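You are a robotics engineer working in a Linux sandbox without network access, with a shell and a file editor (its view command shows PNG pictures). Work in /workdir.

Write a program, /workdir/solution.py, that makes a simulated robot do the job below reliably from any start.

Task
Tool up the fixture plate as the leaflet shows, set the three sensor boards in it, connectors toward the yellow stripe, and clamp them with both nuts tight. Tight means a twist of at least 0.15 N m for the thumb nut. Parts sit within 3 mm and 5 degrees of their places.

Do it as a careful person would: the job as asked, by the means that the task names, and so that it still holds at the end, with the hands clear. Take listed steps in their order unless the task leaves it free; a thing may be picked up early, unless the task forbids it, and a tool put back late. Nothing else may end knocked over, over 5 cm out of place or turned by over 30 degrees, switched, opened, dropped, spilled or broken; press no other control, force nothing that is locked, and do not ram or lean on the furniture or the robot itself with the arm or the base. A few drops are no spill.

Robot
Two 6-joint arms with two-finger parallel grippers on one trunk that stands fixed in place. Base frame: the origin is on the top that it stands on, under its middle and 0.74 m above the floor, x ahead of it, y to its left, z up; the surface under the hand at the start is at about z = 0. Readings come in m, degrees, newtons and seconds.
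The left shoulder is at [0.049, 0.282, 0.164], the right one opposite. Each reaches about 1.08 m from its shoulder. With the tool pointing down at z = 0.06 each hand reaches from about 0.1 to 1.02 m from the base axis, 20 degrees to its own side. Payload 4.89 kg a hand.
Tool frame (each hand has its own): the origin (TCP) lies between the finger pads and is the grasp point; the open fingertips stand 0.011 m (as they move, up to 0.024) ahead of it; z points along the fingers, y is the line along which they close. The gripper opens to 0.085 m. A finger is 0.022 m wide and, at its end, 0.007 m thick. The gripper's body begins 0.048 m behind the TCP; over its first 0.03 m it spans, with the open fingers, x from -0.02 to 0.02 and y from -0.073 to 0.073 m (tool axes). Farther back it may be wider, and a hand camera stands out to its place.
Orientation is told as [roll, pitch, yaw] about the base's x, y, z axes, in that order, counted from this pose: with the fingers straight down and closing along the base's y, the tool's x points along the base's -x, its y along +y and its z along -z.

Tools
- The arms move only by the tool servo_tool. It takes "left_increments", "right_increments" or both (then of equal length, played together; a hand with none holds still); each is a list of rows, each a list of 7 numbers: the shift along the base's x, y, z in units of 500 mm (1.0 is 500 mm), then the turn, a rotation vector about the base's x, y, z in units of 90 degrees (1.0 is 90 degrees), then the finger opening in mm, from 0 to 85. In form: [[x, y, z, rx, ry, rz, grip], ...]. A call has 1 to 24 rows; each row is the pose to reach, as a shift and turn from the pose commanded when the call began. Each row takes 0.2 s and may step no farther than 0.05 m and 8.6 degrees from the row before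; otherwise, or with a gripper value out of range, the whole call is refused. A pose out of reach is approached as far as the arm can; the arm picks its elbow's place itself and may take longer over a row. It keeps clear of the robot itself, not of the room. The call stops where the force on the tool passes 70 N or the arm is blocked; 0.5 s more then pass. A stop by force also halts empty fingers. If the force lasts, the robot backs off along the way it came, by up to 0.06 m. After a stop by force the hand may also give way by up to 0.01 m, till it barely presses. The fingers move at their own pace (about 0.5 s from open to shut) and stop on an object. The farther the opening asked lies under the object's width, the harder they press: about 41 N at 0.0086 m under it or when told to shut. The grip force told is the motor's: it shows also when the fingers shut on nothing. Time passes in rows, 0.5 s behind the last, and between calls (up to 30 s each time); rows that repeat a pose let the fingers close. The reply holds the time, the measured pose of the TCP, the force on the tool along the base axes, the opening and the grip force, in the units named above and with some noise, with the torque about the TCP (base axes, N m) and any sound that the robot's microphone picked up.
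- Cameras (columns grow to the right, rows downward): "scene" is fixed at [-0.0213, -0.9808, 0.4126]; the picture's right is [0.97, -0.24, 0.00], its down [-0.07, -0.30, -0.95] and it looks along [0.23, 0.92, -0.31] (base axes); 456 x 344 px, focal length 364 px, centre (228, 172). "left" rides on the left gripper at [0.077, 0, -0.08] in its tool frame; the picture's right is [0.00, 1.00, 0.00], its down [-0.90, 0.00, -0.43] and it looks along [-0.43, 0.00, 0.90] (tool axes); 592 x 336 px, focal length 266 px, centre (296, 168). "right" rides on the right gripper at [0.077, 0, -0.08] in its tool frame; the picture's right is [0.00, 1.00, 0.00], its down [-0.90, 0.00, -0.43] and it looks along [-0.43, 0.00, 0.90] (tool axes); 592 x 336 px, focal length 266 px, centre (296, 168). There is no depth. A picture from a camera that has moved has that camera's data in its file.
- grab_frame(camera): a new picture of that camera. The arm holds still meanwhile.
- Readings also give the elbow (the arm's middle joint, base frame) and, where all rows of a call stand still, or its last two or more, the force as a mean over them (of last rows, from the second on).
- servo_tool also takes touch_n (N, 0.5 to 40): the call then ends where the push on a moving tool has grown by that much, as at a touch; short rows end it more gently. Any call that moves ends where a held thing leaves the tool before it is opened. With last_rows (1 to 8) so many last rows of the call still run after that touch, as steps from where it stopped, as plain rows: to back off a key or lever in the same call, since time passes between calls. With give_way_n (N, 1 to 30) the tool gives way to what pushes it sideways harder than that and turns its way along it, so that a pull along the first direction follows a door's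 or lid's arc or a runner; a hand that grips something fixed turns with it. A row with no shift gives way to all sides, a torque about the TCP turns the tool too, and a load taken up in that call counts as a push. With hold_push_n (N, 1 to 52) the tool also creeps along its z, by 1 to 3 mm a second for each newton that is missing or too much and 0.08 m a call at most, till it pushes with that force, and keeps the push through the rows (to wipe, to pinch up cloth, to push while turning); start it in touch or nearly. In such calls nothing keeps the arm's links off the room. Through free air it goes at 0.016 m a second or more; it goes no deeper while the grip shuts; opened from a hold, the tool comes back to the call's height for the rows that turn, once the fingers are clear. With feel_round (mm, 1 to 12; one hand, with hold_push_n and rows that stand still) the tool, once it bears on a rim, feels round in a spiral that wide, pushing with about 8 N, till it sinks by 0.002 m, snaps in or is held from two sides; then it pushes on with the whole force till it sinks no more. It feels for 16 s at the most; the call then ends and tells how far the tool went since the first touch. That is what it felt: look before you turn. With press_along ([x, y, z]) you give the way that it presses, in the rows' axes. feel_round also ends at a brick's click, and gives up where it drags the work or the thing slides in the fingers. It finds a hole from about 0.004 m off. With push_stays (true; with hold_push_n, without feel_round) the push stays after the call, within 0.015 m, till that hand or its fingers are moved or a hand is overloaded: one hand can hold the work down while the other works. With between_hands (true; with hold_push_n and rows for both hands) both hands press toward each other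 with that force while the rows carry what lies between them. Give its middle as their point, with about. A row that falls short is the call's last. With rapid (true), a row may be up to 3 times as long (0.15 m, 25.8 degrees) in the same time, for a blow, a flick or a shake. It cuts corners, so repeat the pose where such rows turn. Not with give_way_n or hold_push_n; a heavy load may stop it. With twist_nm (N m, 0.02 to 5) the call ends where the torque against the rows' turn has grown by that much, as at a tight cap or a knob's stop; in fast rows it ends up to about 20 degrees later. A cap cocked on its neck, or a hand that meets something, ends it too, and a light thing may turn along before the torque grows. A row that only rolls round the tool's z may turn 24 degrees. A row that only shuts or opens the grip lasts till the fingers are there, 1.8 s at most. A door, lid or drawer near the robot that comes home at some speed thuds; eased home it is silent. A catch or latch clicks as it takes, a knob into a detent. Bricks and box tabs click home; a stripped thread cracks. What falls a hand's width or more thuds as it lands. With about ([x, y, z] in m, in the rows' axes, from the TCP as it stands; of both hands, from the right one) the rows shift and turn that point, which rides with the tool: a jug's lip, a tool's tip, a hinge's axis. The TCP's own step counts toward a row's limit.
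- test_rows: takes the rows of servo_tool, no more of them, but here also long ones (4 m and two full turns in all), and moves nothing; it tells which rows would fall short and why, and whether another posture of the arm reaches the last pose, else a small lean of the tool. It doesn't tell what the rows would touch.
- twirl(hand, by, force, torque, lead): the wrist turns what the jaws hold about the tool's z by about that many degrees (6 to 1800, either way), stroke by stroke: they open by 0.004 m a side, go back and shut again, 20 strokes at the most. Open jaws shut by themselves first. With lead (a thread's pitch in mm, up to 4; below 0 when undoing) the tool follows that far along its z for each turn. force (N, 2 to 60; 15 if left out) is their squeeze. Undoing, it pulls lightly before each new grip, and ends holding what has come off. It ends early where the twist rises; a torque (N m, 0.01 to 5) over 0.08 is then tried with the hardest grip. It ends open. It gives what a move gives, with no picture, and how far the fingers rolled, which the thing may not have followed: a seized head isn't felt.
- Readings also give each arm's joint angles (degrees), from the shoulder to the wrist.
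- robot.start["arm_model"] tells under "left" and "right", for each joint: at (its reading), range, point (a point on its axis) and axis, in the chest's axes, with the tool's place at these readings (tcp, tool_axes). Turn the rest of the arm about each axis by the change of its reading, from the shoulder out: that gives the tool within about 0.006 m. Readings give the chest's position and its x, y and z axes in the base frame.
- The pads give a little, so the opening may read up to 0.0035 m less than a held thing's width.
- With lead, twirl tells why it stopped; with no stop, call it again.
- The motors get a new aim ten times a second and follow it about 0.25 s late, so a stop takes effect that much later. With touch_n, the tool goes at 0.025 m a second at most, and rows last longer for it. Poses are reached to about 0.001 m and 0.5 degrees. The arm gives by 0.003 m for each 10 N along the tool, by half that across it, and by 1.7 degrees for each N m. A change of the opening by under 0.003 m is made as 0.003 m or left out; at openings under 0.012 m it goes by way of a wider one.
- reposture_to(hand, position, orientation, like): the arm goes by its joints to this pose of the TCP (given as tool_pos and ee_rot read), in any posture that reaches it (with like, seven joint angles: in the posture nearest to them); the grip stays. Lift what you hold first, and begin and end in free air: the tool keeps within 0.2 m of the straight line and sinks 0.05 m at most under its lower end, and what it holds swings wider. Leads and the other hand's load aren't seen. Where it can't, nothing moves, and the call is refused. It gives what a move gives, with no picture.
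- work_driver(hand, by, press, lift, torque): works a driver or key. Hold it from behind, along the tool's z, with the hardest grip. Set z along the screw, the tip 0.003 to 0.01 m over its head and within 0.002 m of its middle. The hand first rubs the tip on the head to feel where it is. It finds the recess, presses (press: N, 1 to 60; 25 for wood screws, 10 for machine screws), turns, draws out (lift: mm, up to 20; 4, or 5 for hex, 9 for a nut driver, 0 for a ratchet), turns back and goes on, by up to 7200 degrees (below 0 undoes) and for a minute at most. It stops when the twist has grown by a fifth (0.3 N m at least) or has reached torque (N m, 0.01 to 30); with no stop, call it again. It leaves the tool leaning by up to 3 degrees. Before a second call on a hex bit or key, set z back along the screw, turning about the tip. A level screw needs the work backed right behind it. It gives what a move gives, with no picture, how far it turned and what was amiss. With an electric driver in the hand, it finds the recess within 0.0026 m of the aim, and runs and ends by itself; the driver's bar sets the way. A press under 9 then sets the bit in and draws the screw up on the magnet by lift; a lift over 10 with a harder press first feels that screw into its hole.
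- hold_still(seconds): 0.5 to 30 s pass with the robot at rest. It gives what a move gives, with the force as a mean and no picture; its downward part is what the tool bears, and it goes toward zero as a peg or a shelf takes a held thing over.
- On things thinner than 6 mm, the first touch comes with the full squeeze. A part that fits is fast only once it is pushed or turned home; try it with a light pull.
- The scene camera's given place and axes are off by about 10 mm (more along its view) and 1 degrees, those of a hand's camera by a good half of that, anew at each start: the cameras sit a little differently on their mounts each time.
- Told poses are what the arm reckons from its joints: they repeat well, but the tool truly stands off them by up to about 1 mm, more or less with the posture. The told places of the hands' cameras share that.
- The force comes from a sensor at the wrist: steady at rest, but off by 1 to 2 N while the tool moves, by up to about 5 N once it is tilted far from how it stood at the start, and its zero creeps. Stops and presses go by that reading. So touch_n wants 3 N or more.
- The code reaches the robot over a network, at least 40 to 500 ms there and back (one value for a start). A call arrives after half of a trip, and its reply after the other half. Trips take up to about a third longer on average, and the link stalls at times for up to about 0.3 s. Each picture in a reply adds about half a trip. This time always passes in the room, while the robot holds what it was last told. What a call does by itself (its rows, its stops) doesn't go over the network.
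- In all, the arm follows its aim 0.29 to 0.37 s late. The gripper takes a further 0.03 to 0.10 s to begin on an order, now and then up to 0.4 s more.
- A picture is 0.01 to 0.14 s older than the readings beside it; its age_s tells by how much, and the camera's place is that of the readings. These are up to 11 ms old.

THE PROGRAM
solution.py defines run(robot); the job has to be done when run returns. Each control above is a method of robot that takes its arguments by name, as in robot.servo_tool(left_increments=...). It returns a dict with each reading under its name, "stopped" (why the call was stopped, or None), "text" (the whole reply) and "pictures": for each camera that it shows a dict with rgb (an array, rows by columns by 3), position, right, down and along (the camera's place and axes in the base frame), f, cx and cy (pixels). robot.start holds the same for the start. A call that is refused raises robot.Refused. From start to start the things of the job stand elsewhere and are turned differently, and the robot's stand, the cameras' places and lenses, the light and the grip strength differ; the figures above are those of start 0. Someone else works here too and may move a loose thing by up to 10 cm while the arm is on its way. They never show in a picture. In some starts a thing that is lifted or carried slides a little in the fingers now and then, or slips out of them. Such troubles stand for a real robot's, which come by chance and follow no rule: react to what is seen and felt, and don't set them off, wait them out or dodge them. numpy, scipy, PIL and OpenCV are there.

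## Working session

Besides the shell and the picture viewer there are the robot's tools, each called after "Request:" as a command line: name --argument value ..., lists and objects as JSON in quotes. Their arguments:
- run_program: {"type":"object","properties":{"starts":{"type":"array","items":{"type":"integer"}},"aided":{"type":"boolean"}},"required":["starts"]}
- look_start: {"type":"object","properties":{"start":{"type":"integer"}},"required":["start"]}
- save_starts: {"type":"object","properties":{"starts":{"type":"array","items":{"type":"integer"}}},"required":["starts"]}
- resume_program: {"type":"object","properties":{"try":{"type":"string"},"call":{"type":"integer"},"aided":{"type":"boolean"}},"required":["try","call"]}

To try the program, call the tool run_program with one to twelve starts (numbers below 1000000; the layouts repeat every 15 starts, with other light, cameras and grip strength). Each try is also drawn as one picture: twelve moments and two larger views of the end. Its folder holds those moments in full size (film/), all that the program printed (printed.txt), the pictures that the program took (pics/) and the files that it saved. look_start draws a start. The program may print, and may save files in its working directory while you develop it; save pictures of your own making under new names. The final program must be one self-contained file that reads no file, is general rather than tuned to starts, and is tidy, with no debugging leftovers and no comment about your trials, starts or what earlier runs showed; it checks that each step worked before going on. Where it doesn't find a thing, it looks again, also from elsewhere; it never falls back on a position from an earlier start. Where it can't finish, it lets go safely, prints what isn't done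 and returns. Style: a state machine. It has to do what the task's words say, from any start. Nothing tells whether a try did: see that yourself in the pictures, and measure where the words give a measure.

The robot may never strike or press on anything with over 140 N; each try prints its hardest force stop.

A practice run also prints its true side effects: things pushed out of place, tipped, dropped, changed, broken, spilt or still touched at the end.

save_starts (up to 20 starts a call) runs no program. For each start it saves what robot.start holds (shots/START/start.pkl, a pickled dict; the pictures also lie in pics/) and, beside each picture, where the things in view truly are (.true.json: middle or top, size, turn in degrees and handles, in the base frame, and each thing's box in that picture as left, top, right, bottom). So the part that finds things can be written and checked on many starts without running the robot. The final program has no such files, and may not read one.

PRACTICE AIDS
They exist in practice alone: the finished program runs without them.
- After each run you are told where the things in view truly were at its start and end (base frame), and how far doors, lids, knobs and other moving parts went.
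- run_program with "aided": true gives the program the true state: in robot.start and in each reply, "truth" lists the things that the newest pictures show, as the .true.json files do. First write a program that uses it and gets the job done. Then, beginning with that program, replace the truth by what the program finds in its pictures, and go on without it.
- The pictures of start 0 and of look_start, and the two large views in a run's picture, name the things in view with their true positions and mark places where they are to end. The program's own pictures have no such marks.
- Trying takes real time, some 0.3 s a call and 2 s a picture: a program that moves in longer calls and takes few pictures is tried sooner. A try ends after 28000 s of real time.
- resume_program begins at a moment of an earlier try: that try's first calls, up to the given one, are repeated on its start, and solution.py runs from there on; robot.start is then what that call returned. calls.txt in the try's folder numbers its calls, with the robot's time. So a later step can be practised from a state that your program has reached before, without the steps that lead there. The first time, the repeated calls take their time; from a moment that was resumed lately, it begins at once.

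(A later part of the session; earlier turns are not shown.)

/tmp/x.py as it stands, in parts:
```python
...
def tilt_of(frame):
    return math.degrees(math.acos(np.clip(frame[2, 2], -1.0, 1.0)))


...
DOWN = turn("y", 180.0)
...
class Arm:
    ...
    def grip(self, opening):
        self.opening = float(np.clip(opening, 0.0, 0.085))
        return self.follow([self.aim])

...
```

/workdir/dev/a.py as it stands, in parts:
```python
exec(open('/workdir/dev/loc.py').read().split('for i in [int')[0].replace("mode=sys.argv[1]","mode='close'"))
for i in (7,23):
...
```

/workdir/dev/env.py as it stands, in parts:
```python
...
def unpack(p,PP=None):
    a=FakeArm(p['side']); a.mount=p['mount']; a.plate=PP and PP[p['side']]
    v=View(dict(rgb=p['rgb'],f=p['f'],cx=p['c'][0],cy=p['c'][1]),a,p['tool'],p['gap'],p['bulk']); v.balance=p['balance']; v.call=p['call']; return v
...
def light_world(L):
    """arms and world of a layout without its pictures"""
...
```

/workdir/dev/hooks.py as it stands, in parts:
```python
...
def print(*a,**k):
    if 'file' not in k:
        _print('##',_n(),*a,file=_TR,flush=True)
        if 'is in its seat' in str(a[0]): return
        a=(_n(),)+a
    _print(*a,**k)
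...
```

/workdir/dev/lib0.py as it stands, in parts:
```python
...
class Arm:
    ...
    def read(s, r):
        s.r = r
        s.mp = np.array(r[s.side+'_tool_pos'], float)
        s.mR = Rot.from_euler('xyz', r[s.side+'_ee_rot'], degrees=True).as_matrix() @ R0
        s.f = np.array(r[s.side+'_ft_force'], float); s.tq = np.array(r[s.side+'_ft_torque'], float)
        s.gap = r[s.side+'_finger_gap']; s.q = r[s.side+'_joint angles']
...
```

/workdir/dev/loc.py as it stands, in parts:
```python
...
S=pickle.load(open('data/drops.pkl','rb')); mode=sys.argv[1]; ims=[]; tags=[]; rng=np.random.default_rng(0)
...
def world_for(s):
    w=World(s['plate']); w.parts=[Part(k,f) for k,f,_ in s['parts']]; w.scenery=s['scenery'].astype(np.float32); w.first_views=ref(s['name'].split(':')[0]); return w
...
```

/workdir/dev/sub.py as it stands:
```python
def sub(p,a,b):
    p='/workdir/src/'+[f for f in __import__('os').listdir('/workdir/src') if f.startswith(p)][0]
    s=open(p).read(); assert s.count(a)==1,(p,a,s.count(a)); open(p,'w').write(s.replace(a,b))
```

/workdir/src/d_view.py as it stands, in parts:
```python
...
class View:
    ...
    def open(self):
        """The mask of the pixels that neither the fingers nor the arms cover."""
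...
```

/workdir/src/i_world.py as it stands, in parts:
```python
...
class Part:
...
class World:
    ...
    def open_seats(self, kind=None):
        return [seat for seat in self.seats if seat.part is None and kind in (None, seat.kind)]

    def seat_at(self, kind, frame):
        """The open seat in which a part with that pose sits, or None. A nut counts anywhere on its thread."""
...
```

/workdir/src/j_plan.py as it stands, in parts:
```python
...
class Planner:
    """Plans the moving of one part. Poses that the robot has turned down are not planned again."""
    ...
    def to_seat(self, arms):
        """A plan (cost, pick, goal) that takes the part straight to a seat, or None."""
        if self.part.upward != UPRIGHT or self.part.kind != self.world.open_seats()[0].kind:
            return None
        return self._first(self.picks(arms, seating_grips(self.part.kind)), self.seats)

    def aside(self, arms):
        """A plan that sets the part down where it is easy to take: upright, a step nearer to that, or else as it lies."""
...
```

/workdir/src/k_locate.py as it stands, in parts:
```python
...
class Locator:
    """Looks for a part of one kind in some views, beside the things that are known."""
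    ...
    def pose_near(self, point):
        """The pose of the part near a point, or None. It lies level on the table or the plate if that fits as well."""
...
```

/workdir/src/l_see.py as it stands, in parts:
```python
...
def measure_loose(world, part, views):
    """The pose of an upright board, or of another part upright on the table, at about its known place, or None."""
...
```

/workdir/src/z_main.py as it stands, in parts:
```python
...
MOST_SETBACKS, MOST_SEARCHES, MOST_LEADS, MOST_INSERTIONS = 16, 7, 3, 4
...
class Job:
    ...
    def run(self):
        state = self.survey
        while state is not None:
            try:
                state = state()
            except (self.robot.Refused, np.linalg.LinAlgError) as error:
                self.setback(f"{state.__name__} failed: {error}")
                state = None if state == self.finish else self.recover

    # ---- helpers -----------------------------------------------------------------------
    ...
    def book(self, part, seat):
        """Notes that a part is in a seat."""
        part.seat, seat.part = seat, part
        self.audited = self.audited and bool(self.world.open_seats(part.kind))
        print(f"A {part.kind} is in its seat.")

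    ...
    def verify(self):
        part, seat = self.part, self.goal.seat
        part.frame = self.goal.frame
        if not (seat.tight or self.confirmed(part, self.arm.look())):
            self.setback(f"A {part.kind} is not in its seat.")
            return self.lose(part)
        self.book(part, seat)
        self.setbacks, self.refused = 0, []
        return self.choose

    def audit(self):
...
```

```bash
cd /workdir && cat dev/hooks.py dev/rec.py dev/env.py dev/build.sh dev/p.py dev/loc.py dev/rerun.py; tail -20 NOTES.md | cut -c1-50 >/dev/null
```

```text
import time as _time, pickle as _pickle
np.set_printoptions(precision=2,suppress=True,linewidth=200)
def fmt(T): return '(%.1f %.1f %.1f|y%.1f t%.1f)'%(*(T[:3,3]*1000),yaw_of(T),tilt_of(T))
def _d(a,b):
    d=difference(a,b); return '[%.1f %.1f %.1f|%.1f %.1f %.1f]'%(*(d[:3]*1000),*np.degrees(d[3:]))
_TR=open('trace.txt','w'); _JOB=[]
def _n():
    return len(getattr(_JOB[0].robot,'log',[])) if _JOB else 0
def trace(*a): print(_n(),*a,file=_TR,flush=True)
_print=print
def print(*a,**k):
    if 'file' not in k:
        _print('##',_n(),*a,file=_TR,flush=True)
        if 'is in its seat' in str(a[0]): return
        a=(_n(),)+a
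    _print(*a,**k)
def _state(name):
    f=getattr(Job,name)
    @functools.wraps(f)
    def g(self):
        if not _JOB: _JOB.append(self)
        t=_time.process_time(); r=f(self); t=_time.process_time()-t; s=''
        if name=='choose' and r.__name__ in('approach','inspect') and self.pick and self.pick.part is self.part:
            p,q=self.pick,self.goal; s='%s %s %s w%d o%d lean%d c%d+%d -> %s %s'%(p.part.kind,fmt(p.part.frame),p.arm.side,p.grip.width*1000,p.opening*1000,tilt_of(p.frame@p.grip.tool@DOWN),p.cost,q.cost,'SEAT' if q.seat else 'ASIDE',fmt(q.frame))
            if not q.seat and r.__name__=='approach': _print(_n(),s)
        if name in('grasp','carry','insert','screw_down','set_down'): s='gap %.1f F %s %s'%(self.arm.gap*1000,self.arm.force,self.arm.stopped or '')
        if name=='search': s=' '.join('%s%s'%(p.kind,fmt(p.frame)) for p in self.leads)
        if name=='examine': s='dead end' if self.dead_ends else '%s%s'%(self.world.parts[-1].kind,fmt(self.world.parts[-1].frame)); _print(_n(),'examine',s)
        if name in('take_stock',): s=' '.join('%s%s'%(p.kind,fmt(p.frame)) for p in self.world.loose())
        if name=='take_stock': _pickle.dump(({a.side:a.mount for a in self.arms},{a.side:a.plate for a in self.arms}),open('cal.pkl','wb'))
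        trace(name,'%.1fs'%t if t>1 else '',s); return r
    setattr(Job,name,g)
for _k in 'survey calibrate take_stock search examine inspect choose approach grasp carry insert release screw_down verify set_down dropped recover retighten audit finish'.split(): _state(_k)
_FITS=[]; _DEPTH=[]
_fi=Fit.__init__
def _fit_init(self,*a,**k):
    _fi(self,*a,**k); _FITS.append((self.support,self.count,self.frame)); del _FITS[:-40]
Fit.__init__=_fit_init
def _sup(frame=None):
    c=[f for f in _FITS if frame is not None and np.allclose(f[2],frame,atol=1e-7)] or _FITS
    f=max(c,key=lambda f:f[0]); return 'sup %.2f n %d'%f[:2]
def _wrapf(name,show):
    f=globals()[name]
    def g(*a,**k):
        _FITS.clear(); _DEPTH.append(1); r=f(*a,**k); _DEPTH.pop()
        if not _DEPTH: trace('   ',name,show(r,*a,**k))
        _FITS.clear(); return r
    globals()[name]=g
_wrapf('measure_loose',lambda r,w,p,v:'%d views %s %s'%(len(v),_sup(r),'NONE' if r is None else _d(r,p.frame)))
_wrapf('plate_offset',lambda r,w,v,l:'%s %s'%(_sup(),_d(r@w.plate,w.plate)))
_wrapf('measure_held',lambda r,p,h,v,height_known=False:'%s %s'%(_sup(v.tool@r),_d(r,h)))
_wrapf('sits',lambda r,w,p,pl,v:'%s %s %s'%(r,_sup(),_d(max(_FITS,key=lambda f:f[0])[2],pl)))
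_lower=Job.lower
def _low(self,target,*a,**k):
    r=_lower(self,target,*a,**k); trace('    lower',_d(self.arm.tool,target),self.arm.force,(self.arm.stopped or '')[:30]); return r
Job.lower=_low

_follow=Arm.follow
def _fol(self,targets,**o):
    a=self.tool; r=_follow(self,targets,**o)
    if 'feel_round' in o: trace('    feel',_d(self.tool,a),self.force,{k:v for k,v in self.robot.log[-1][2].items() if not k.startswith(('left','right','chest')) and k not in('text','truth','pictures')})
    return r
Arm.follow=_fol

_sg=Locator.sightings
def _sgs(self,area):
    r=_sg(self,area); trace('    sightings',len(self.views),'views',' | '.join('%.0f/%.2f %s'%(q.evidence,q.agreement,fmt(q.frame)) for q in r[:4])); return r
Locator.sightings=_sgs
_tt=Job.thread_takes
def _tts(self):
    r=_tt(self); trace('    thread',r,[ (x[2][self.arm.side+'_tool_pos'][2],x[2][self.arm.side+'_ft_force'][2]) for x in self.robot.log[-5:]]); return r
Job.thread_takes=_tts

import pickle as _pk, traceback as _tb
class _Rec:
    def __init__(s, robot):
        s._r=robot; s.start=robot.start; s.Refused=robot.Refused; s.log=[('start',{},robot.start)]
    def __getattr__(s, name):
        f=getattr(s._r,name)
        def call(**kw):
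            try: r=f(**kw)
            except s.Refused as e:
                s.log.append((name,kw,{'refused':str(e)})); print('REFUSED',name,e); raise
            s.log.append((name,kw,r)); return r
        return call
_run=run
def run(robot):
    rec=_Rec(robot)
    try: _run(rec)
    finally: _pk.dump(rec.log,open('log.pkl','wb'))
import pickle, sys, glob, json, time
sys.path.insert(0,'/workdir/dev')
from show import sheet
for _f in sorted(glob.glob('/workdir/src/[a-y]_*.py')): exec(compile(open(_f).read(),_f,'exec'))
np.set_printoptions(precision=4,suppress=True,linewidth=200)
NOMINAL=pose((0.077,0,-0.08),Rotation.from_euler('xyz',[-25.5,0,90],degrees=True).as_matrix())
class FakeArm:
    def __init__(s,side): s.side=side; s.mount=NOMINAL.copy(); s.table_colour=np.float32([100,140,170])
def reading(a,s): return pose(a[s+'_tool_pos'],Rotation.from_euler('xyz',a[s+'_ee_rot'],degrees=True).as_matrix())@DOWN
def load(path):
    arms={s:FakeArm(s) for s in('left','right')}; out=[]
    for t,r in pickle.load(open(path,'rb')):
        s=r['side']; v=View(list(r['pictures'].values())[0],arms[s],reading(r['arm'],s),r['arm'][s+'_finger_gap']); v.tag=t; v.truth=r.get('truth'); out.append(v)
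    return arms,out
def draw(view,shape,frame,scale=5,size=None,others=(),width=2.5):
    m=Matches(view,shape,frame,width,others); px=view.project(apply(frame,m.edges[:,:3]))[0]
    allp=view.project(apply(frame,shape.skin(1)))[0]
    c=(allp.min(0)+allp.max(0))/2; h=(allp.max(0)-allp.min(0))/2+8 if size is None else np.array(size)/2
    o=c-h; W=(2*h*scale).astype(int)
    im=cv2.warpAffine(view.rgb,np.array([[scale,0,-o[0]*scale],[0,scale,-o[1]*scale]],float),tuple(W),flags=cv2.INTER_CUBIC)
    for p,f,s in zip(px,m.found,m.strength):
        cv2.circle(im,tuple(((p-o)*scale).round().astype(int)),1,(0,255,0),-1)
        if s>3: cv2.circle(im,tuple(((f-o)*scale).round().astype(int)),1,(255,0,255),-1)
    return im
def fmt(T): return '(%.1f %.1f %.1f | yaw %.2f tilt %.2f)'%(*(T[:3,3]*1000),yaw_of(T),tilt_of(T))
def loadlog(run,mounts=None):
    path=sorted(glob.glob(f'/workdir/runs/{run}*/log.pkl'))[0] if not str(run).endswith('.pkl') else run
    log=pickle.load(open(path,'rb')); arms={s:FakeArm(s) for s in('left','right')}; V=[]; last=log[0][2]
    if mounts:
        for s in arms: arms[s].mount=mounts[s]
    for i,(n,kw,r) in enumerate(log):
        if 'left_tool_pos' in r: last=r
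        if n=='grab_frame' and kw['camera'] in arms:
            s=kw['camera']; v=View(r['pictures'][s],arms[s],reading(last,s),last[s+'_finger_gap']); v.call=i; v.truth=r.get('truth'); v.reply=last; V.append(v)
    return log,arms,V
M0=pickle.load(open('/workdir/data/mount0.pkl','rb'))
KIND={'support pin':'pin','stop block':'block','sensor board':'board','spacer sleeve':'sleeve','hold-down bar':'bar','thumb nut':'nut'}
class Replay:
    class Refused(Exception): pass
    def __init__(s,start): s.start=start
def replay(path,mounts=None,upto=None):
    log=pickle.load(open(path,'rb')); rb=Replay(log[0][2]); arms={s:Arm(rb,s) for s in('left','right')}
    arms['left'].other,arms['right'].other=arms['right'],arms['left']; V=[]
    for s in arms:
        if mounts: arms[s].mount=mounts[s]
    last=log[0][2]
    for i,(n,kw,r) in enumerate(log[:upto]):
        if 'left_tool_pos' in r:
            last=r
            for a in arms.values(): a.note(r)
        if n=='grab_frame' and kw['camera'] in arms:
            rb.grab_frame=lambda camera,r=r: r
            v=arms[kw['camera']].look(); v.call=i; v.truth=r.get('truth'); v.reply=last; V.append(v)
    return log,arms,V
def layout(L):
    d=sorted(p for p in glob.glob(f'/workdir/runs/0[12][019]_start{L}/cal.pkl'))[-1][:-7]
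    mounts,PP=pickle.load(open(d+'cal.pkl','rb')); log,arms,V=replay(d+'log.pkl',mounts)
    truth=[]
    for t in [t for v in V for t in v.truth or []]+json.load(open('/workdir/data/truth.json'))[str(L)]:
        if not any(u['name']==t['name'] and np.linalg.norm(np.subtract(u['centre'],t['centre']))<0.004 for u in truth): truth.append(t)
    P=flat(*((PP['left']+PP['right'])/2)[:2,3],PLATE_TOP,(yaw_of(PP['left'])+yaw_of(PP['right']))/2)
    return arms,V,P,truth
def hmap(H):
    im=cv2.applyColorMap((np.sqrt(H/0.29)*255).astype(np.uint8),cv2.COLORMAP_TURBO)[...,::-1]; return np.ascontiguousarray(im)
def terr(kind,T,u):
    c=apply(T,[0,0,u['size'][2]/2 if kind!='board' else 0.0063]); d=(c-np.array(u['centre']))*1000
    return d, 0 if kind in ROUND else wrap(yaw_of(T)-u['yaw']-90,180 if kind=='bar' else 360), tilt_of(T)-u['tilt']
def tryrun(name):
    d=sorted(glob.glob('/workdir/runs/'+name+'*'))[0]; mounts,PP=pickle.load(open(d+'/cal.pkl','rb'))
    log,arms,V=replay(d+'/log.pkl',mounts); return log,arms,{v.call+1:v for v in V},PP
def tframe(u):
    kind=KIND[u['name']]; return flat(*u['centre'],u['yaw']+90)@pose((0,0,-(u['size'][2]/2 if kind!='board' else 0.0063)))
def tnear(v,kind,p):
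    c=[u for u in v.truth or [] if KIND.get(u['name'])==kind]
    return min(c,key=lambda u:np.linalg.norm(np.subtract(u['centre'],p))) if c else None
def crop(v,shape,frame,scale=5,half=32,others=()):
    im=draw(v,shape,frame,scale,(2*half,2*half),others); return im
def unpack(p,PP=None):
    a=FakeArm(p['side']); a.mount=p['mount']; a.plate=PP and PP[p['side']]
    v=View(dict(rgb=p['rgb'],f=p['f'],cx=p['c'][0],cy=p['c'][1]),a,p['tool'],p['gap'],p['bulk']); v.balance=p['balance']; v.call=p['call']; return v
def cut(v,p,half=0.04,size=150,im=None):
    px,d=v.project(np.array(p,float)); s=size/2/(half*v.focal/d)
    return cv2.warpAffine(v.rgb if im is None else im,np.array([[s,0,size/2-px[0]*s],[0,s,size/2-px[1]*s]]),(size,size),flags=cv2.INTER_CUBIC)
def light_world(L):
    """arms and world of a layout without its pictures"""
    import os
    path=f'/workdir/data/light{L}.pkl'
    if not os.path.exists(path):
        WW=pickle.load(open('/workdir/data/worlds.pkl','rb')); arms,V,P,truth=layout(L); w=World(P); w.parts=[Part(k,f) for k,f in WW[L][1]]; w.learn(V)
        pickle.dump((arms['left'].robot.start,{s:a.mount for s,a in arms.items()},P,WW[L][1],w.scenery,w.table()),open(path,'wb'))
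    start,mounts,P,parts,scenery,table=pickle.load(open(path,'rb')); rb=Replay(start); A=[Arm(rb,s) for s in('left','right')]; A[0].other,A[1].other=A[1],A[0]
    for a in A: a.mount=mounts[a.side]; a.plate=P; a.angles=a.kinematics.joints(a.rest); a.aim=a.tool=a.rest
    w=World(P); w.parts=[Part(k,f) for k,f in parts]; w.scenery=scenery; w.table=lambda: table
    return A,w
#!/bin/bash
# build.sh [extra dev files...] | build.sh final
cd /workdir
if [ "$1" = final ]; then cat src/[a-z]_*.py > solution.py
else cat src/[a-z]_*.py dev/hooks.py "$@" dev/rec.py > solution.py; fi
python3 -m py_compile solution.py && wc -l solution.py; python3 -m pyflakes solution.py 2>/dev/null | head
"""Plans whole jobs offline, routes included: p.py seed layouts...; seed>0 moves parts at random first"""
exec(open('/workdir/dev/env.py').read())
def desc(pick,goal):
    t=pick.frame@pick.grip.tool
    return '%s w%d o%d lean%d c%d+%d%s'%(pick.arm.side[0].upper(),pick.grip.width*1000,pick.opening*1000,tilt_of(t@DOWN),pick.cost,goal.cost,' out%d'%(np.linalg.norm(pick.way_out)*1000) if pick.way_out.any() else '')
seed=int(sys.argv[1]); rng=np.random.default_rng(seed); T=[]
def way(arm,a,b,o,rel,load=None):
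    t=time.time(); r=next(routes(arm,a,b,o,rel,load),None); T.append(time.time()-t); return r
for L in map(int,sys.argv[2:]):
    A,w=light_world(L); t=time.time(); out=[]; n=0
    if seed:
        for q in w.parts:
            for _ in range(20):
                f=pose(np.append(rng.uniform(-0.07,0.07,2),0))@levelled(q.frame,0); pts=apply(f,q.shape.skin(0.004))
                if w.relief(q).clears(pts,0.012,0.0).all() and w.table()[cells_of(pts)].all() and pts[:,0].min()>0.0: q.frame=f; break
    while w.open_seats() and n<30:
        n+=1; kind=w.open_seats()[0].kind
        plans=[p for p in (Planner(w,q,[]).to_seat(A) for q in w.loose(kind)) if p]
        if not plans: plans=[p for p in (Planner(w,q,[]).aside(A) for q in w.loose(kind)) if p]
        if not plans:
            out.append('FAIL %s %s'%(kind,[fmt(q.frame) for q in w.loose(kind)])); q=w.loose(kind)[0]; s=w.open_seats()[0]; q.frame=w.plate@s.place; q.seat=s; s.part=q; continue
        c,pick,goal=min(plans,key=lambda p:p[0]); q=pick.part; arm=pick.arm; tool=pick.frame@pick.grip.tool; rel=w.relief(lowest=0.025); bad=''
        if distance(arm.other.aim,arm.other.rest)>0.01 and not way(arm.other,arm.other.aim,arm.other.rest,0.05,rel): bad+=' NO-REST'
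        arm.other.aim=arm.other.rest; hover=pose(HOVER*q.up)@tool
        if not way(arm,arm.aim,hover,pick.opening,rel): bad+=' NO-APPROACH'
        if not way(arm,hover,arm.rest,pick.opening,rel): bad+=' NO-LEAVE'
        end=goal.frame@pick.grip.tool
        if not way(arm,pose(pick.way_out+0.015*q.up)@tool,raised(end,0.012+(goal.seat.entry if goal.seat else 0)),pick.grip.width,w.relief(q,lowest=0.025),apply(inverse(pick.grip.tool),q.shape.skin(0.008))): bad+=' NO-CARRY'
        arm.aim=raised(end,HOVER)
        if bad or c>70 or goal.seat is None: out.append('%s(%.2f,%.2f) %s%s%s'%(kind,*q.frame[:2,3],desc(pick,goal),'' if goal.seat else ' ASIDE',bad))
        q.frame=goal.frame; q.seat=goal.seat; A.sort(key=lambda a:a is not pick.arm)
        if goal.seat: goal.seat.part=q
    print(L,'%.0fs'%(time.time()-t),' | '.join(out))
print('route time mean %.2f max %.2f'%(np.mean(T),np.max(T)))
"""loc.py wide|close [sample numbers]: tests locate on the drop samples"""
exec(open('/workdir/dev/env.py').read())
S=pickle.load(open('data/drops.pkl','rb')); mode=sys.argv[1]; ims=[]; tags=[]; rng=np.random.default_rng(0)
@functools.lru_cache(maxsize=1)
def ref(n): return [unpack(p) for p in pickle.load(open('data/ref%s.pkl'%n,'rb'))]
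def world_for(s):
    w=World(s['plate']); w.parts=[Part(k,f) for k,f,_ in s['parts']]; w.scenery=s['scenery'].astype(np.float32); w.first_views=ref(s['name'].split(':')[0]); return w
def outline(v,kind,T,half,size=150,others=()):
    c=apply(T,SHAPES[kind].middle); im=cut(v,c,half,size); px,d=v.project(c); k=size/2/(half*v.focal/d)
    for p in edges_in_view(v,SKETCHES[kind],T,others)[1]: cv2.circle(im,((p-px)*k+size/2).round().astype(int).tolist(),0,(255,0,255),-1)
    return im
for i in [int(a) for a in sys.argv[2:]] or [k for k in range(len(S)) if k!=16 or mode=='close']:
    s=S[i]; w=world_for(s); kind=s['kind']; c=np.array(s['truth']['centre']); V=[unpack(p) for p in s[mode]]; t=time.time()
    area=footprint([(SHAPES['pin'],pose(s['at']))],0.22) if mode=='wide' else footprint([(SHAPES['pin'],pose(c+rng.normal(0,0.004,3)))],0.012)
    for e in s['extra']:
        if mode=='wide' and np.linalg.norm(e-c)>0.04: area&=~footprint([(SHAPES['pin'],pose(e))],0.03)
    L=Locator(w,kind,V); R=L.sightings(area)
    def d(r): return '%.0f/%.2f%s e%.1f t%.0f'%(r.evidence,r.agreement,{8:'B',0:'P',-4:'s'}[L.bonus(r.frame)]+'f%.2f'%L.filled(apply(r.frame,0.7*L.shape.skin(0.005)+0.3*L.shape.middle),L.others).mean(),np.linalg.norm(apply(r.frame,SHAPES[kind].middle)-c)*1000,tilt_of(r.frame))
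    print(i,kind,'t%d'%s['truth']['tilt'],'%.0fs'%(time.time()-t),'|',' | '.join(d(r) for r in R[:4]),flush=True)
    for r in R[:1+(mode=='wide')]:
        v=(best_views(V,kind,r.frame,(),1) or V)[0]; ims.append(outline(v,kind,r.frame,{'board':0.06,'bar':0.17,'block':0.045}.get(kind,0.025))); tags.append(i)
sheet(ims,10,'dev/%s.png'%mode,1.0,tags)
"""Feeds a logged run's replies to the current code: python3 dev/rerun.py runs/X [last call]"""
import sys,pickle,os,glob,numpy as np
d=os.path.abspath(sorted(glob.glob('/workdir/runs/'+sys.argv[1]+'*'))[0]); LOG=pickle.load(open(d+'/log.pkl','rb')); os.chdir('/tmp')
exec(open('/workdir/dev/env.py').read()); exec(compile(open('/workdir/src/z_main.py').read(),'z_main','exec')); exec(compile(open('/workdir/dev/hooks.py').read(),'hooks','exec'))
class Done(Exception): pass
class Player:
    class Refused(Exception): pass
    def __init__(s,last): s.start=LOG[0][2]; s.log=[LOG[0]]; s.last=last
    def __getattr__(s,name):
        def call(**kw):
            if len(s.log)>=min(s.last,len(LOG)): raise Done('end')
            n,k,r=LOG[len(s.log)]
            if n!=name or set(k)!=set(kw): raise Done('diverged at %d: %s vs logged %s'%(len(s.log),name,n))
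            s.log.append(LOG[len(s.log)])
            if 'refused' in r: raise s.Refused(r['refused'])
            return r
        return call
job=Job(Player(int(sys.argv[2]) if len(sys.argv)>2 else 10**9))
try: job.run()
except Done as e: _print(e)
```

```bash
cd /workdir && cat > dev/lint.py <<'E'
"""undefined globals, unused globals/attributes, long lines in the final build"""
import glob,symtable,builtins,ast,re,collections
src=''.join(open(f).read() for f in sorted(glob.glob('/workdir/src/[a-z]_*.py')))
top=symtable.symtable(src,'s','exec'); defined={s.get_name() for s in top.get_symbols() if s.is_assigned() or s.is_imported() or s.is_namespace()}
def walk(t):
    for s in t.get_symbols():
        if s.is_global() and s.is_referenced() and s.get_name() not in defined and not hasattr(builtins,s.get_name()): print('UNDEFINED',s.get_name(),t.get_name(),t.get_lineno())
        if t.get_type()=='function' and s.is_local() and not s.is_referenced() and s.get_name() not in('_','self','.0') and not any(s.get_name() in [q.get_name() for q in c.get_symbols()] for c in t.get_children()): print('unused local',s.get_name(),t.get_name(),t.get_lineno())
    for c in t.get_children(): walk(c)
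walk(top); tree=ast.parse(src)
loads=collections.Counter(n.id for n in ast.walk(tree) if isinstance(n,ast.Name) and isinstance(n.ctx,ast.Load))
print('unused globals',[d for d in defined if not loads[d] and d!='run'])
al={n.attr for n in ast.walk(tree) if isinstance(n,ast.Attribute) and isinstance(n.ctx,ast.Load)}
st={n.attr for n in ast.walk(tree) if isinstance(n,ast.Attribute) and isinstance(n.ctx,ast.Store)}
me={f.name for c in ast.walk(tree) if isinstance(c,ast.ClassDef) for f in c.body if isinstance(f,ast.FunctionDef) and not f.name.startswith('__')}
print('unused attrs',(st|me)-al)
cl={t.id for c in ast.walk(tree) if isinstance(c,ast.ClassDef) for f in c.body if isinstance(f,ast.Assign) for x in f.targets for t in ast.walk(x) if isinstance(t,ast.Name)}
own={n.attr for n in ast.walk(tree) if isinstance(n,ast.Attribute) and isinstance(n.value,ast.Name) and n.value.id in('self','arm','world','part','pick','goal','seat','view','shape','planner','fit','grip')}
print('unknown attrs',own-st-me-cl)
print('long lines',collections.Counter(min(len(l)//10*10,150) for l in src.splitlines() if len(l)>120), len(src.splitlines()))
E
python3 dev/lint.py; (time python3 dev/p.py 0 0 1 2 3 4 5 6 7) > /tmp/p1.txt 2>&1 & (time python3 dev/p.py 0 8 9 10 11 12 13 14) > /tmp/p2.txt 2>&1; wait; cat /tmp/p1.txt /tmp/p2.txt
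```

```text
unused local along box 268
unused local shape __init__ 719
unused local others __init__ 719
unused local scale __init__ 719
unused local mount errors 766
unused local place errors 766
unused local free carve 926
unused local count heights 948
unused local points room_for 1023
unused local leans identify 1226
unused local without things 1431
unused local kind loose 1440
unused local kind open_seats 1443
unused local arms picks 1526
unused local method plan 2112
unused globals ['wrap']
unused attrs {'deviation', 'squeeze', 'force', 'torque'}
unknown attrs {'cost', 'width', '_replace', '__dict__', 'way_out'}
long lines Counter({120: 37, 130: 21, 140: 3}) 2300
0 17s pin(0.06,-0.30) L w14 o24 lean30 c53+4 ASIDE | board(0.18,0.08) R w11 o20 lean0 c21+3 out6 ASIDE | board(0.48,0.05) R w11 o20 lean13 c28+2 ASIDE | board(0.29,0.45) R w11 o20 lean15 c36+3 ASIDE | nut(0.41,-0.06) L w25 o35 lean0 c28+4 ASIDE
1 14s pin(0.58,-0.35) R w14 o24 lean15 c30+8 ASIDE | pin(0.23,-0.58) R w14 o24 lean29 c27+9 ASIDE | board(0.15,0.28) R w32 o42 lean1 c46+48 | sleeve(0.16,-0.61) R w18 o27 lean30 c40+10 ASIDE
2 10s board(0.10,0.28) R w11 o20 lean15 c33+4 ASIDE | sleeve(0.15,-0.38) L w18 o27 lean30 c62+8 ASIDE
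3 13s block(0.20,0.42) R w60 o68 lean0 c84+5 | board(0.30,0.11) R w32 o38 lean0 c40+42 | board(0.14,0.24) R w11 o20 lean6 c16+3 ASIDE | nut(0.23,-0.59) R w25 o35 lean29 c36+6 ASIDE
4 10s 
5 13s sleeve(0.21,-0.63) R w18 o27 lean15 c28+11 ASIDE
6 15s board(0.43,-0.11) R w11 o20 lean15 c36+4 out9 ASIDE | sleeve(0.16,-0.46) R w18 o27 lean45 c74+7 ASIDE
7 14s pin(0.24,-0.50) L w14 o24 lean29 c28+9 ASIDE
route time mean 0.10 max 0.21

real	1m47.199s
user	1m42.036s
sys	0m2.619s
8 14s pin(0.24,-0.60) R w14 o24 lean14 c31+10 ASIDE | block(0.50,-0.06) R w60 o69 lean15 c13+3 ASIDE | board(0.50,0.07) L w11 o20 lean1 c16+1 ASIDE | board(0.17,0.02) L w11 o20 lean1 c18+1 ASIDE
9 9s board(0.18,0.25) R w32 o42 lean0 c16+6 out6 ASIDE
10 11s board(0.29,0.42) R w11 o20 lean14 c39+3 ASIDE | board(0.19,0.38) R w11 o20 lean15 c28+4 ASIDE
11 11s nut(0.14,-0.58) R w25 o35 lean29 c30+9 ASIDE
12 14s sleeve(0.29,-0.47) R w18 o27 lean29 c28+3 ASIDE | bar(0.09,-0.29) L w22 o32 lean29 c124+13 ASIDE
13 10s 
14 18s sleeve(0.08,-0.54) R w18 o27 lean45 c56+9 ASIDE | bar(0.34,-0.33) R w22 o30 lean14 c98+6 ASIDE | nut(0.18,-0.39) L w25 o35 lean29 c43+8 ASIDE
route time mean 0.09 max 0.20

real	1m29.884s
user	1m27.114s
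sys	0m1.624s
```

```bash
cd /workdir && python3 - <<'E'
exec(open('/workdir/dev/sub.py').read())
sub('z_','''                state = None if state == self.finish else self.recover
''','''                state = None if state == self.finish else self.finish if self.setbacks > 2 * MOST_SETBACKS else self.recover
''')
sub('z_','''        part.seat, seat.part = seat, part
        self.audited = self.audited and bool(self.world.open_seats(part.kind))
''','''        part.seat, seat.part = seat, part
''')
sub('z_','''        self.setbacks, self.refused = 0, []
        return self.choose
''','''        self.setbacks, self.refused, self.audited = 0, [], bool(self.world.open_seats(part.kind))
        return self.choose
''')
E
cat > dev/loc2.py <<'E'
"""pose_near + aside on the drop samples"""
src=open('/workdir/dev/loc.py').read(); import sys; args=sys.argv[1:]; sys.argv=['x','close']
exec(src[:src.index('for i in [int')])
A,_=light_world(0)
for i in map(int,args):
    s=S[i]; w=world_for(s); kind=s['kind']; c=np.array(s['truth']['centre']); V=[unpack(p) for p in s['close']]; t=time.time()
    F=Locator(w,kind,V).pose_near(c+rng.normal(0,0.004,3)); t1=time.time()-t
    if F is None: print(i,kind,'NONE'); continue
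    part=Part(kind,F); m=measure_loose(w,part,V); w.parts.append(part)
    for q in w.parts:
        if q is not part and q.on_plate:
            seat=w.seat_at(q.kind,q.frame)
            if seat: seat.part,q.seat=q,seat
    t=time.time(); P=Planner(w,part,[]); plan=P.to_seat(A) or P.aside(A)
    d='NO PLAN'
    if plan:
        _,pick,goal=plan; d='%s w%d o%d lean%d c%d+%d -> %s %s'%(pick.arm.side,pick.grip.width*1000,pick.opening*1000,tilt_of(pick.frame@pick.grip.tool@DOWN),pick.cost,goal.cost,'SEAT' if goal.seat else '',Part(kind,goal.frame).upward)
    print(i,kind,'t%d'%s['truth']['tilt'],'%.0fs'%t1,'e',(part.middle-c)*1000,'tilt %.0f'%tilt_of(F),part.upward,'plate' if part.on_plate else '', 'meas' if m is not None else '', '%.0fs'%(time.time()-t),d,flush=True)
E
(python3 dev/loc2.py $(seq 0 12) > /tmp/a.txt 2>&1 &  python3 dev/loc2.py $(seq 13 24) > /tmp/b.txt 2>&1; wait); cat /tmp/a.txt /tmp/b.txt
```

```text
0 pin t90 3s e [0.0505 0.7695 0.0117] tilt 90 (1, 0, 0) plate  0s left w14 o20 lean29 c114+5 ->  (0, 0, 1)
1 nut t3 3s e [0.0744 0.6434 0.0071] tilt 0 (0, 0, 1) plate  1s left w25 o35 lean0 c9+4 ->  (0, 0, 1)
2 nut t180 3s e [ 0.3682  0.3672 -0.0313] tilt 180 (0, 0, -1) plate  1s left w25 o35 lean45 c86+4 ->  (1, 0, 0)
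3 sleeve t0 1s e [-0.467   0.3115 -0.9634] tilt 0 (0, 0, 1) plate  1s left w18 o27 lean0 c5+4 ->  (0, 0, 1)
4 block t180 6s e [-0.144   0.4951 -0.4499] tilt 180 (0, 0, -1)   1s left w26 o36 lean0 c14+3 ->  (0, 0, -1)
5 block t0 7s e [-0.1707 -0.2809 -0.6156] tilt 0 (0, 0, 1) plate  1s left w60 o69 lean0 c40+2 ->  (0, 0, 1)
6 block t0 4s e [-0.3305  0.079  -0.4525] tilt 0 (0, 0, 1)  meas 1s left w60 o69 lean14 c12+3 ->  (0, 0, 1)
7 board t9 5s e [ 0.2517 -0.6342 -4.9082] tilt 9 (0, 0, 1) plate meas 1s left w32 o42 lean9 c12+3 ->  (0, 0, 1)
8 board t12 5s e [ 0.2486  0.8908 -3.5601] tilt 12 (0, 0, 1) plate meas 1s left w8 o18 lean26 c94+5 ->  (0, 0, 1)
9 board t164 6s e [-0.0235  0.2453  0.1831] tilt 165 (0, 0, -1) plate  0s NO PLAN
10 nut t58 3s e [-0.0453 -0.0089 -0.6023] tilt 58 (0.848, 0, 0.53) plate  0s left w25 o35 lean28 c31+7 ->  (0, 0, 1)
11 sleeve t0 1s e [-0.1002  0.0354 -1.5203] tilt 0 (0, 0, 1) plate  1s left w18 o27 lean0 c5+3 ->  (0, 0, 1)
12 sleeve t0 1s e [ 0.4729 -0.5965 -0.9869] tilt 0 (0, 0, 1)  meas 1s left w18 o27 lean0 c5+0 ->  (0, 0, 1)
13 sleeve t0 2s e [ 0.6679  0.0358 -0.3022] tilt 0 (0, 0, 1) plate  0s left w18 o27 lean0 c0+0 -> SEAT (0, 0, 1)
14 nut t90 4s e [-0.5603  1.4244  0.7514] tilt 87 (1, 0, 0) plate  0s NO PLAN
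15 nut t90 4s e [-0.1351 -0.1089 -0.4172] tilt 90 (1, 0, 0) plate  0s NO PLAN
16 bar t180 6s e [-0.3217 -0.3484 -0.462 ] tilt 180 (0, 0, -1)   2s left w22 o32 lean0 c4+4 ->  (0, 0, -1)
17 nut t95 3s e [-0.2343 -0.2725 -0.0373] tilt 94 (1, 0, 0) plate  0s left w25 o35 lean63 c137+4 ->  (0, 0, 1)
18 nut t58 2s e [ 0.2244 -0.4166 -0.5758] tilt 58 (0.848, 0, 0.53)   1s left w25 o35 lean28 c36+2 ->  (0, 0, 1)
19 pin t90 2s e [-0.0906  0.5708 -0.0131] tilt 90 (1, 0, 0) plate  0s left w14 o24 lean59 c73+4 ->  (0, 0, 1)
20 pin t90 2s e [ 0.4627 -0.1545  0.2262] tilt 89 (1, 0, 0) plate  0s left w14 o20 lean43 c91+6 ->  (0, 0, 1)
21 block t0 5s e [ 0.1153  0.1651 -0.7543] tilt 0 (0, 0, 1) plate  1s left w60 o69 lean0 c35+4 ->  (0, 0, 1)
22 nut t3 2s e [-0.8986 -0.6896 -0.0446] tilt 0 (0, 0, 1) plate  1s left w25 o35 lean0 c34+3 ->  (0, 0, 1)
23 board t0 5s e [-0.3853  0.1062  0.2675] tilt 0 (0, 0, 1) plate meas 1s left w32 o42 lean0 c30+6 ->  (0, 0, 1)
24 block t0 4s e [ 0.0931 -0.6623 -0.555 ] tilt 0 (0, 0, 1)  meas 1s left w26 o36 lean0 c4+3 ->  (0, 0, 1)
```

```bash
cd /workdir && dev/build.sh
```

```text
2390 solution.py
```

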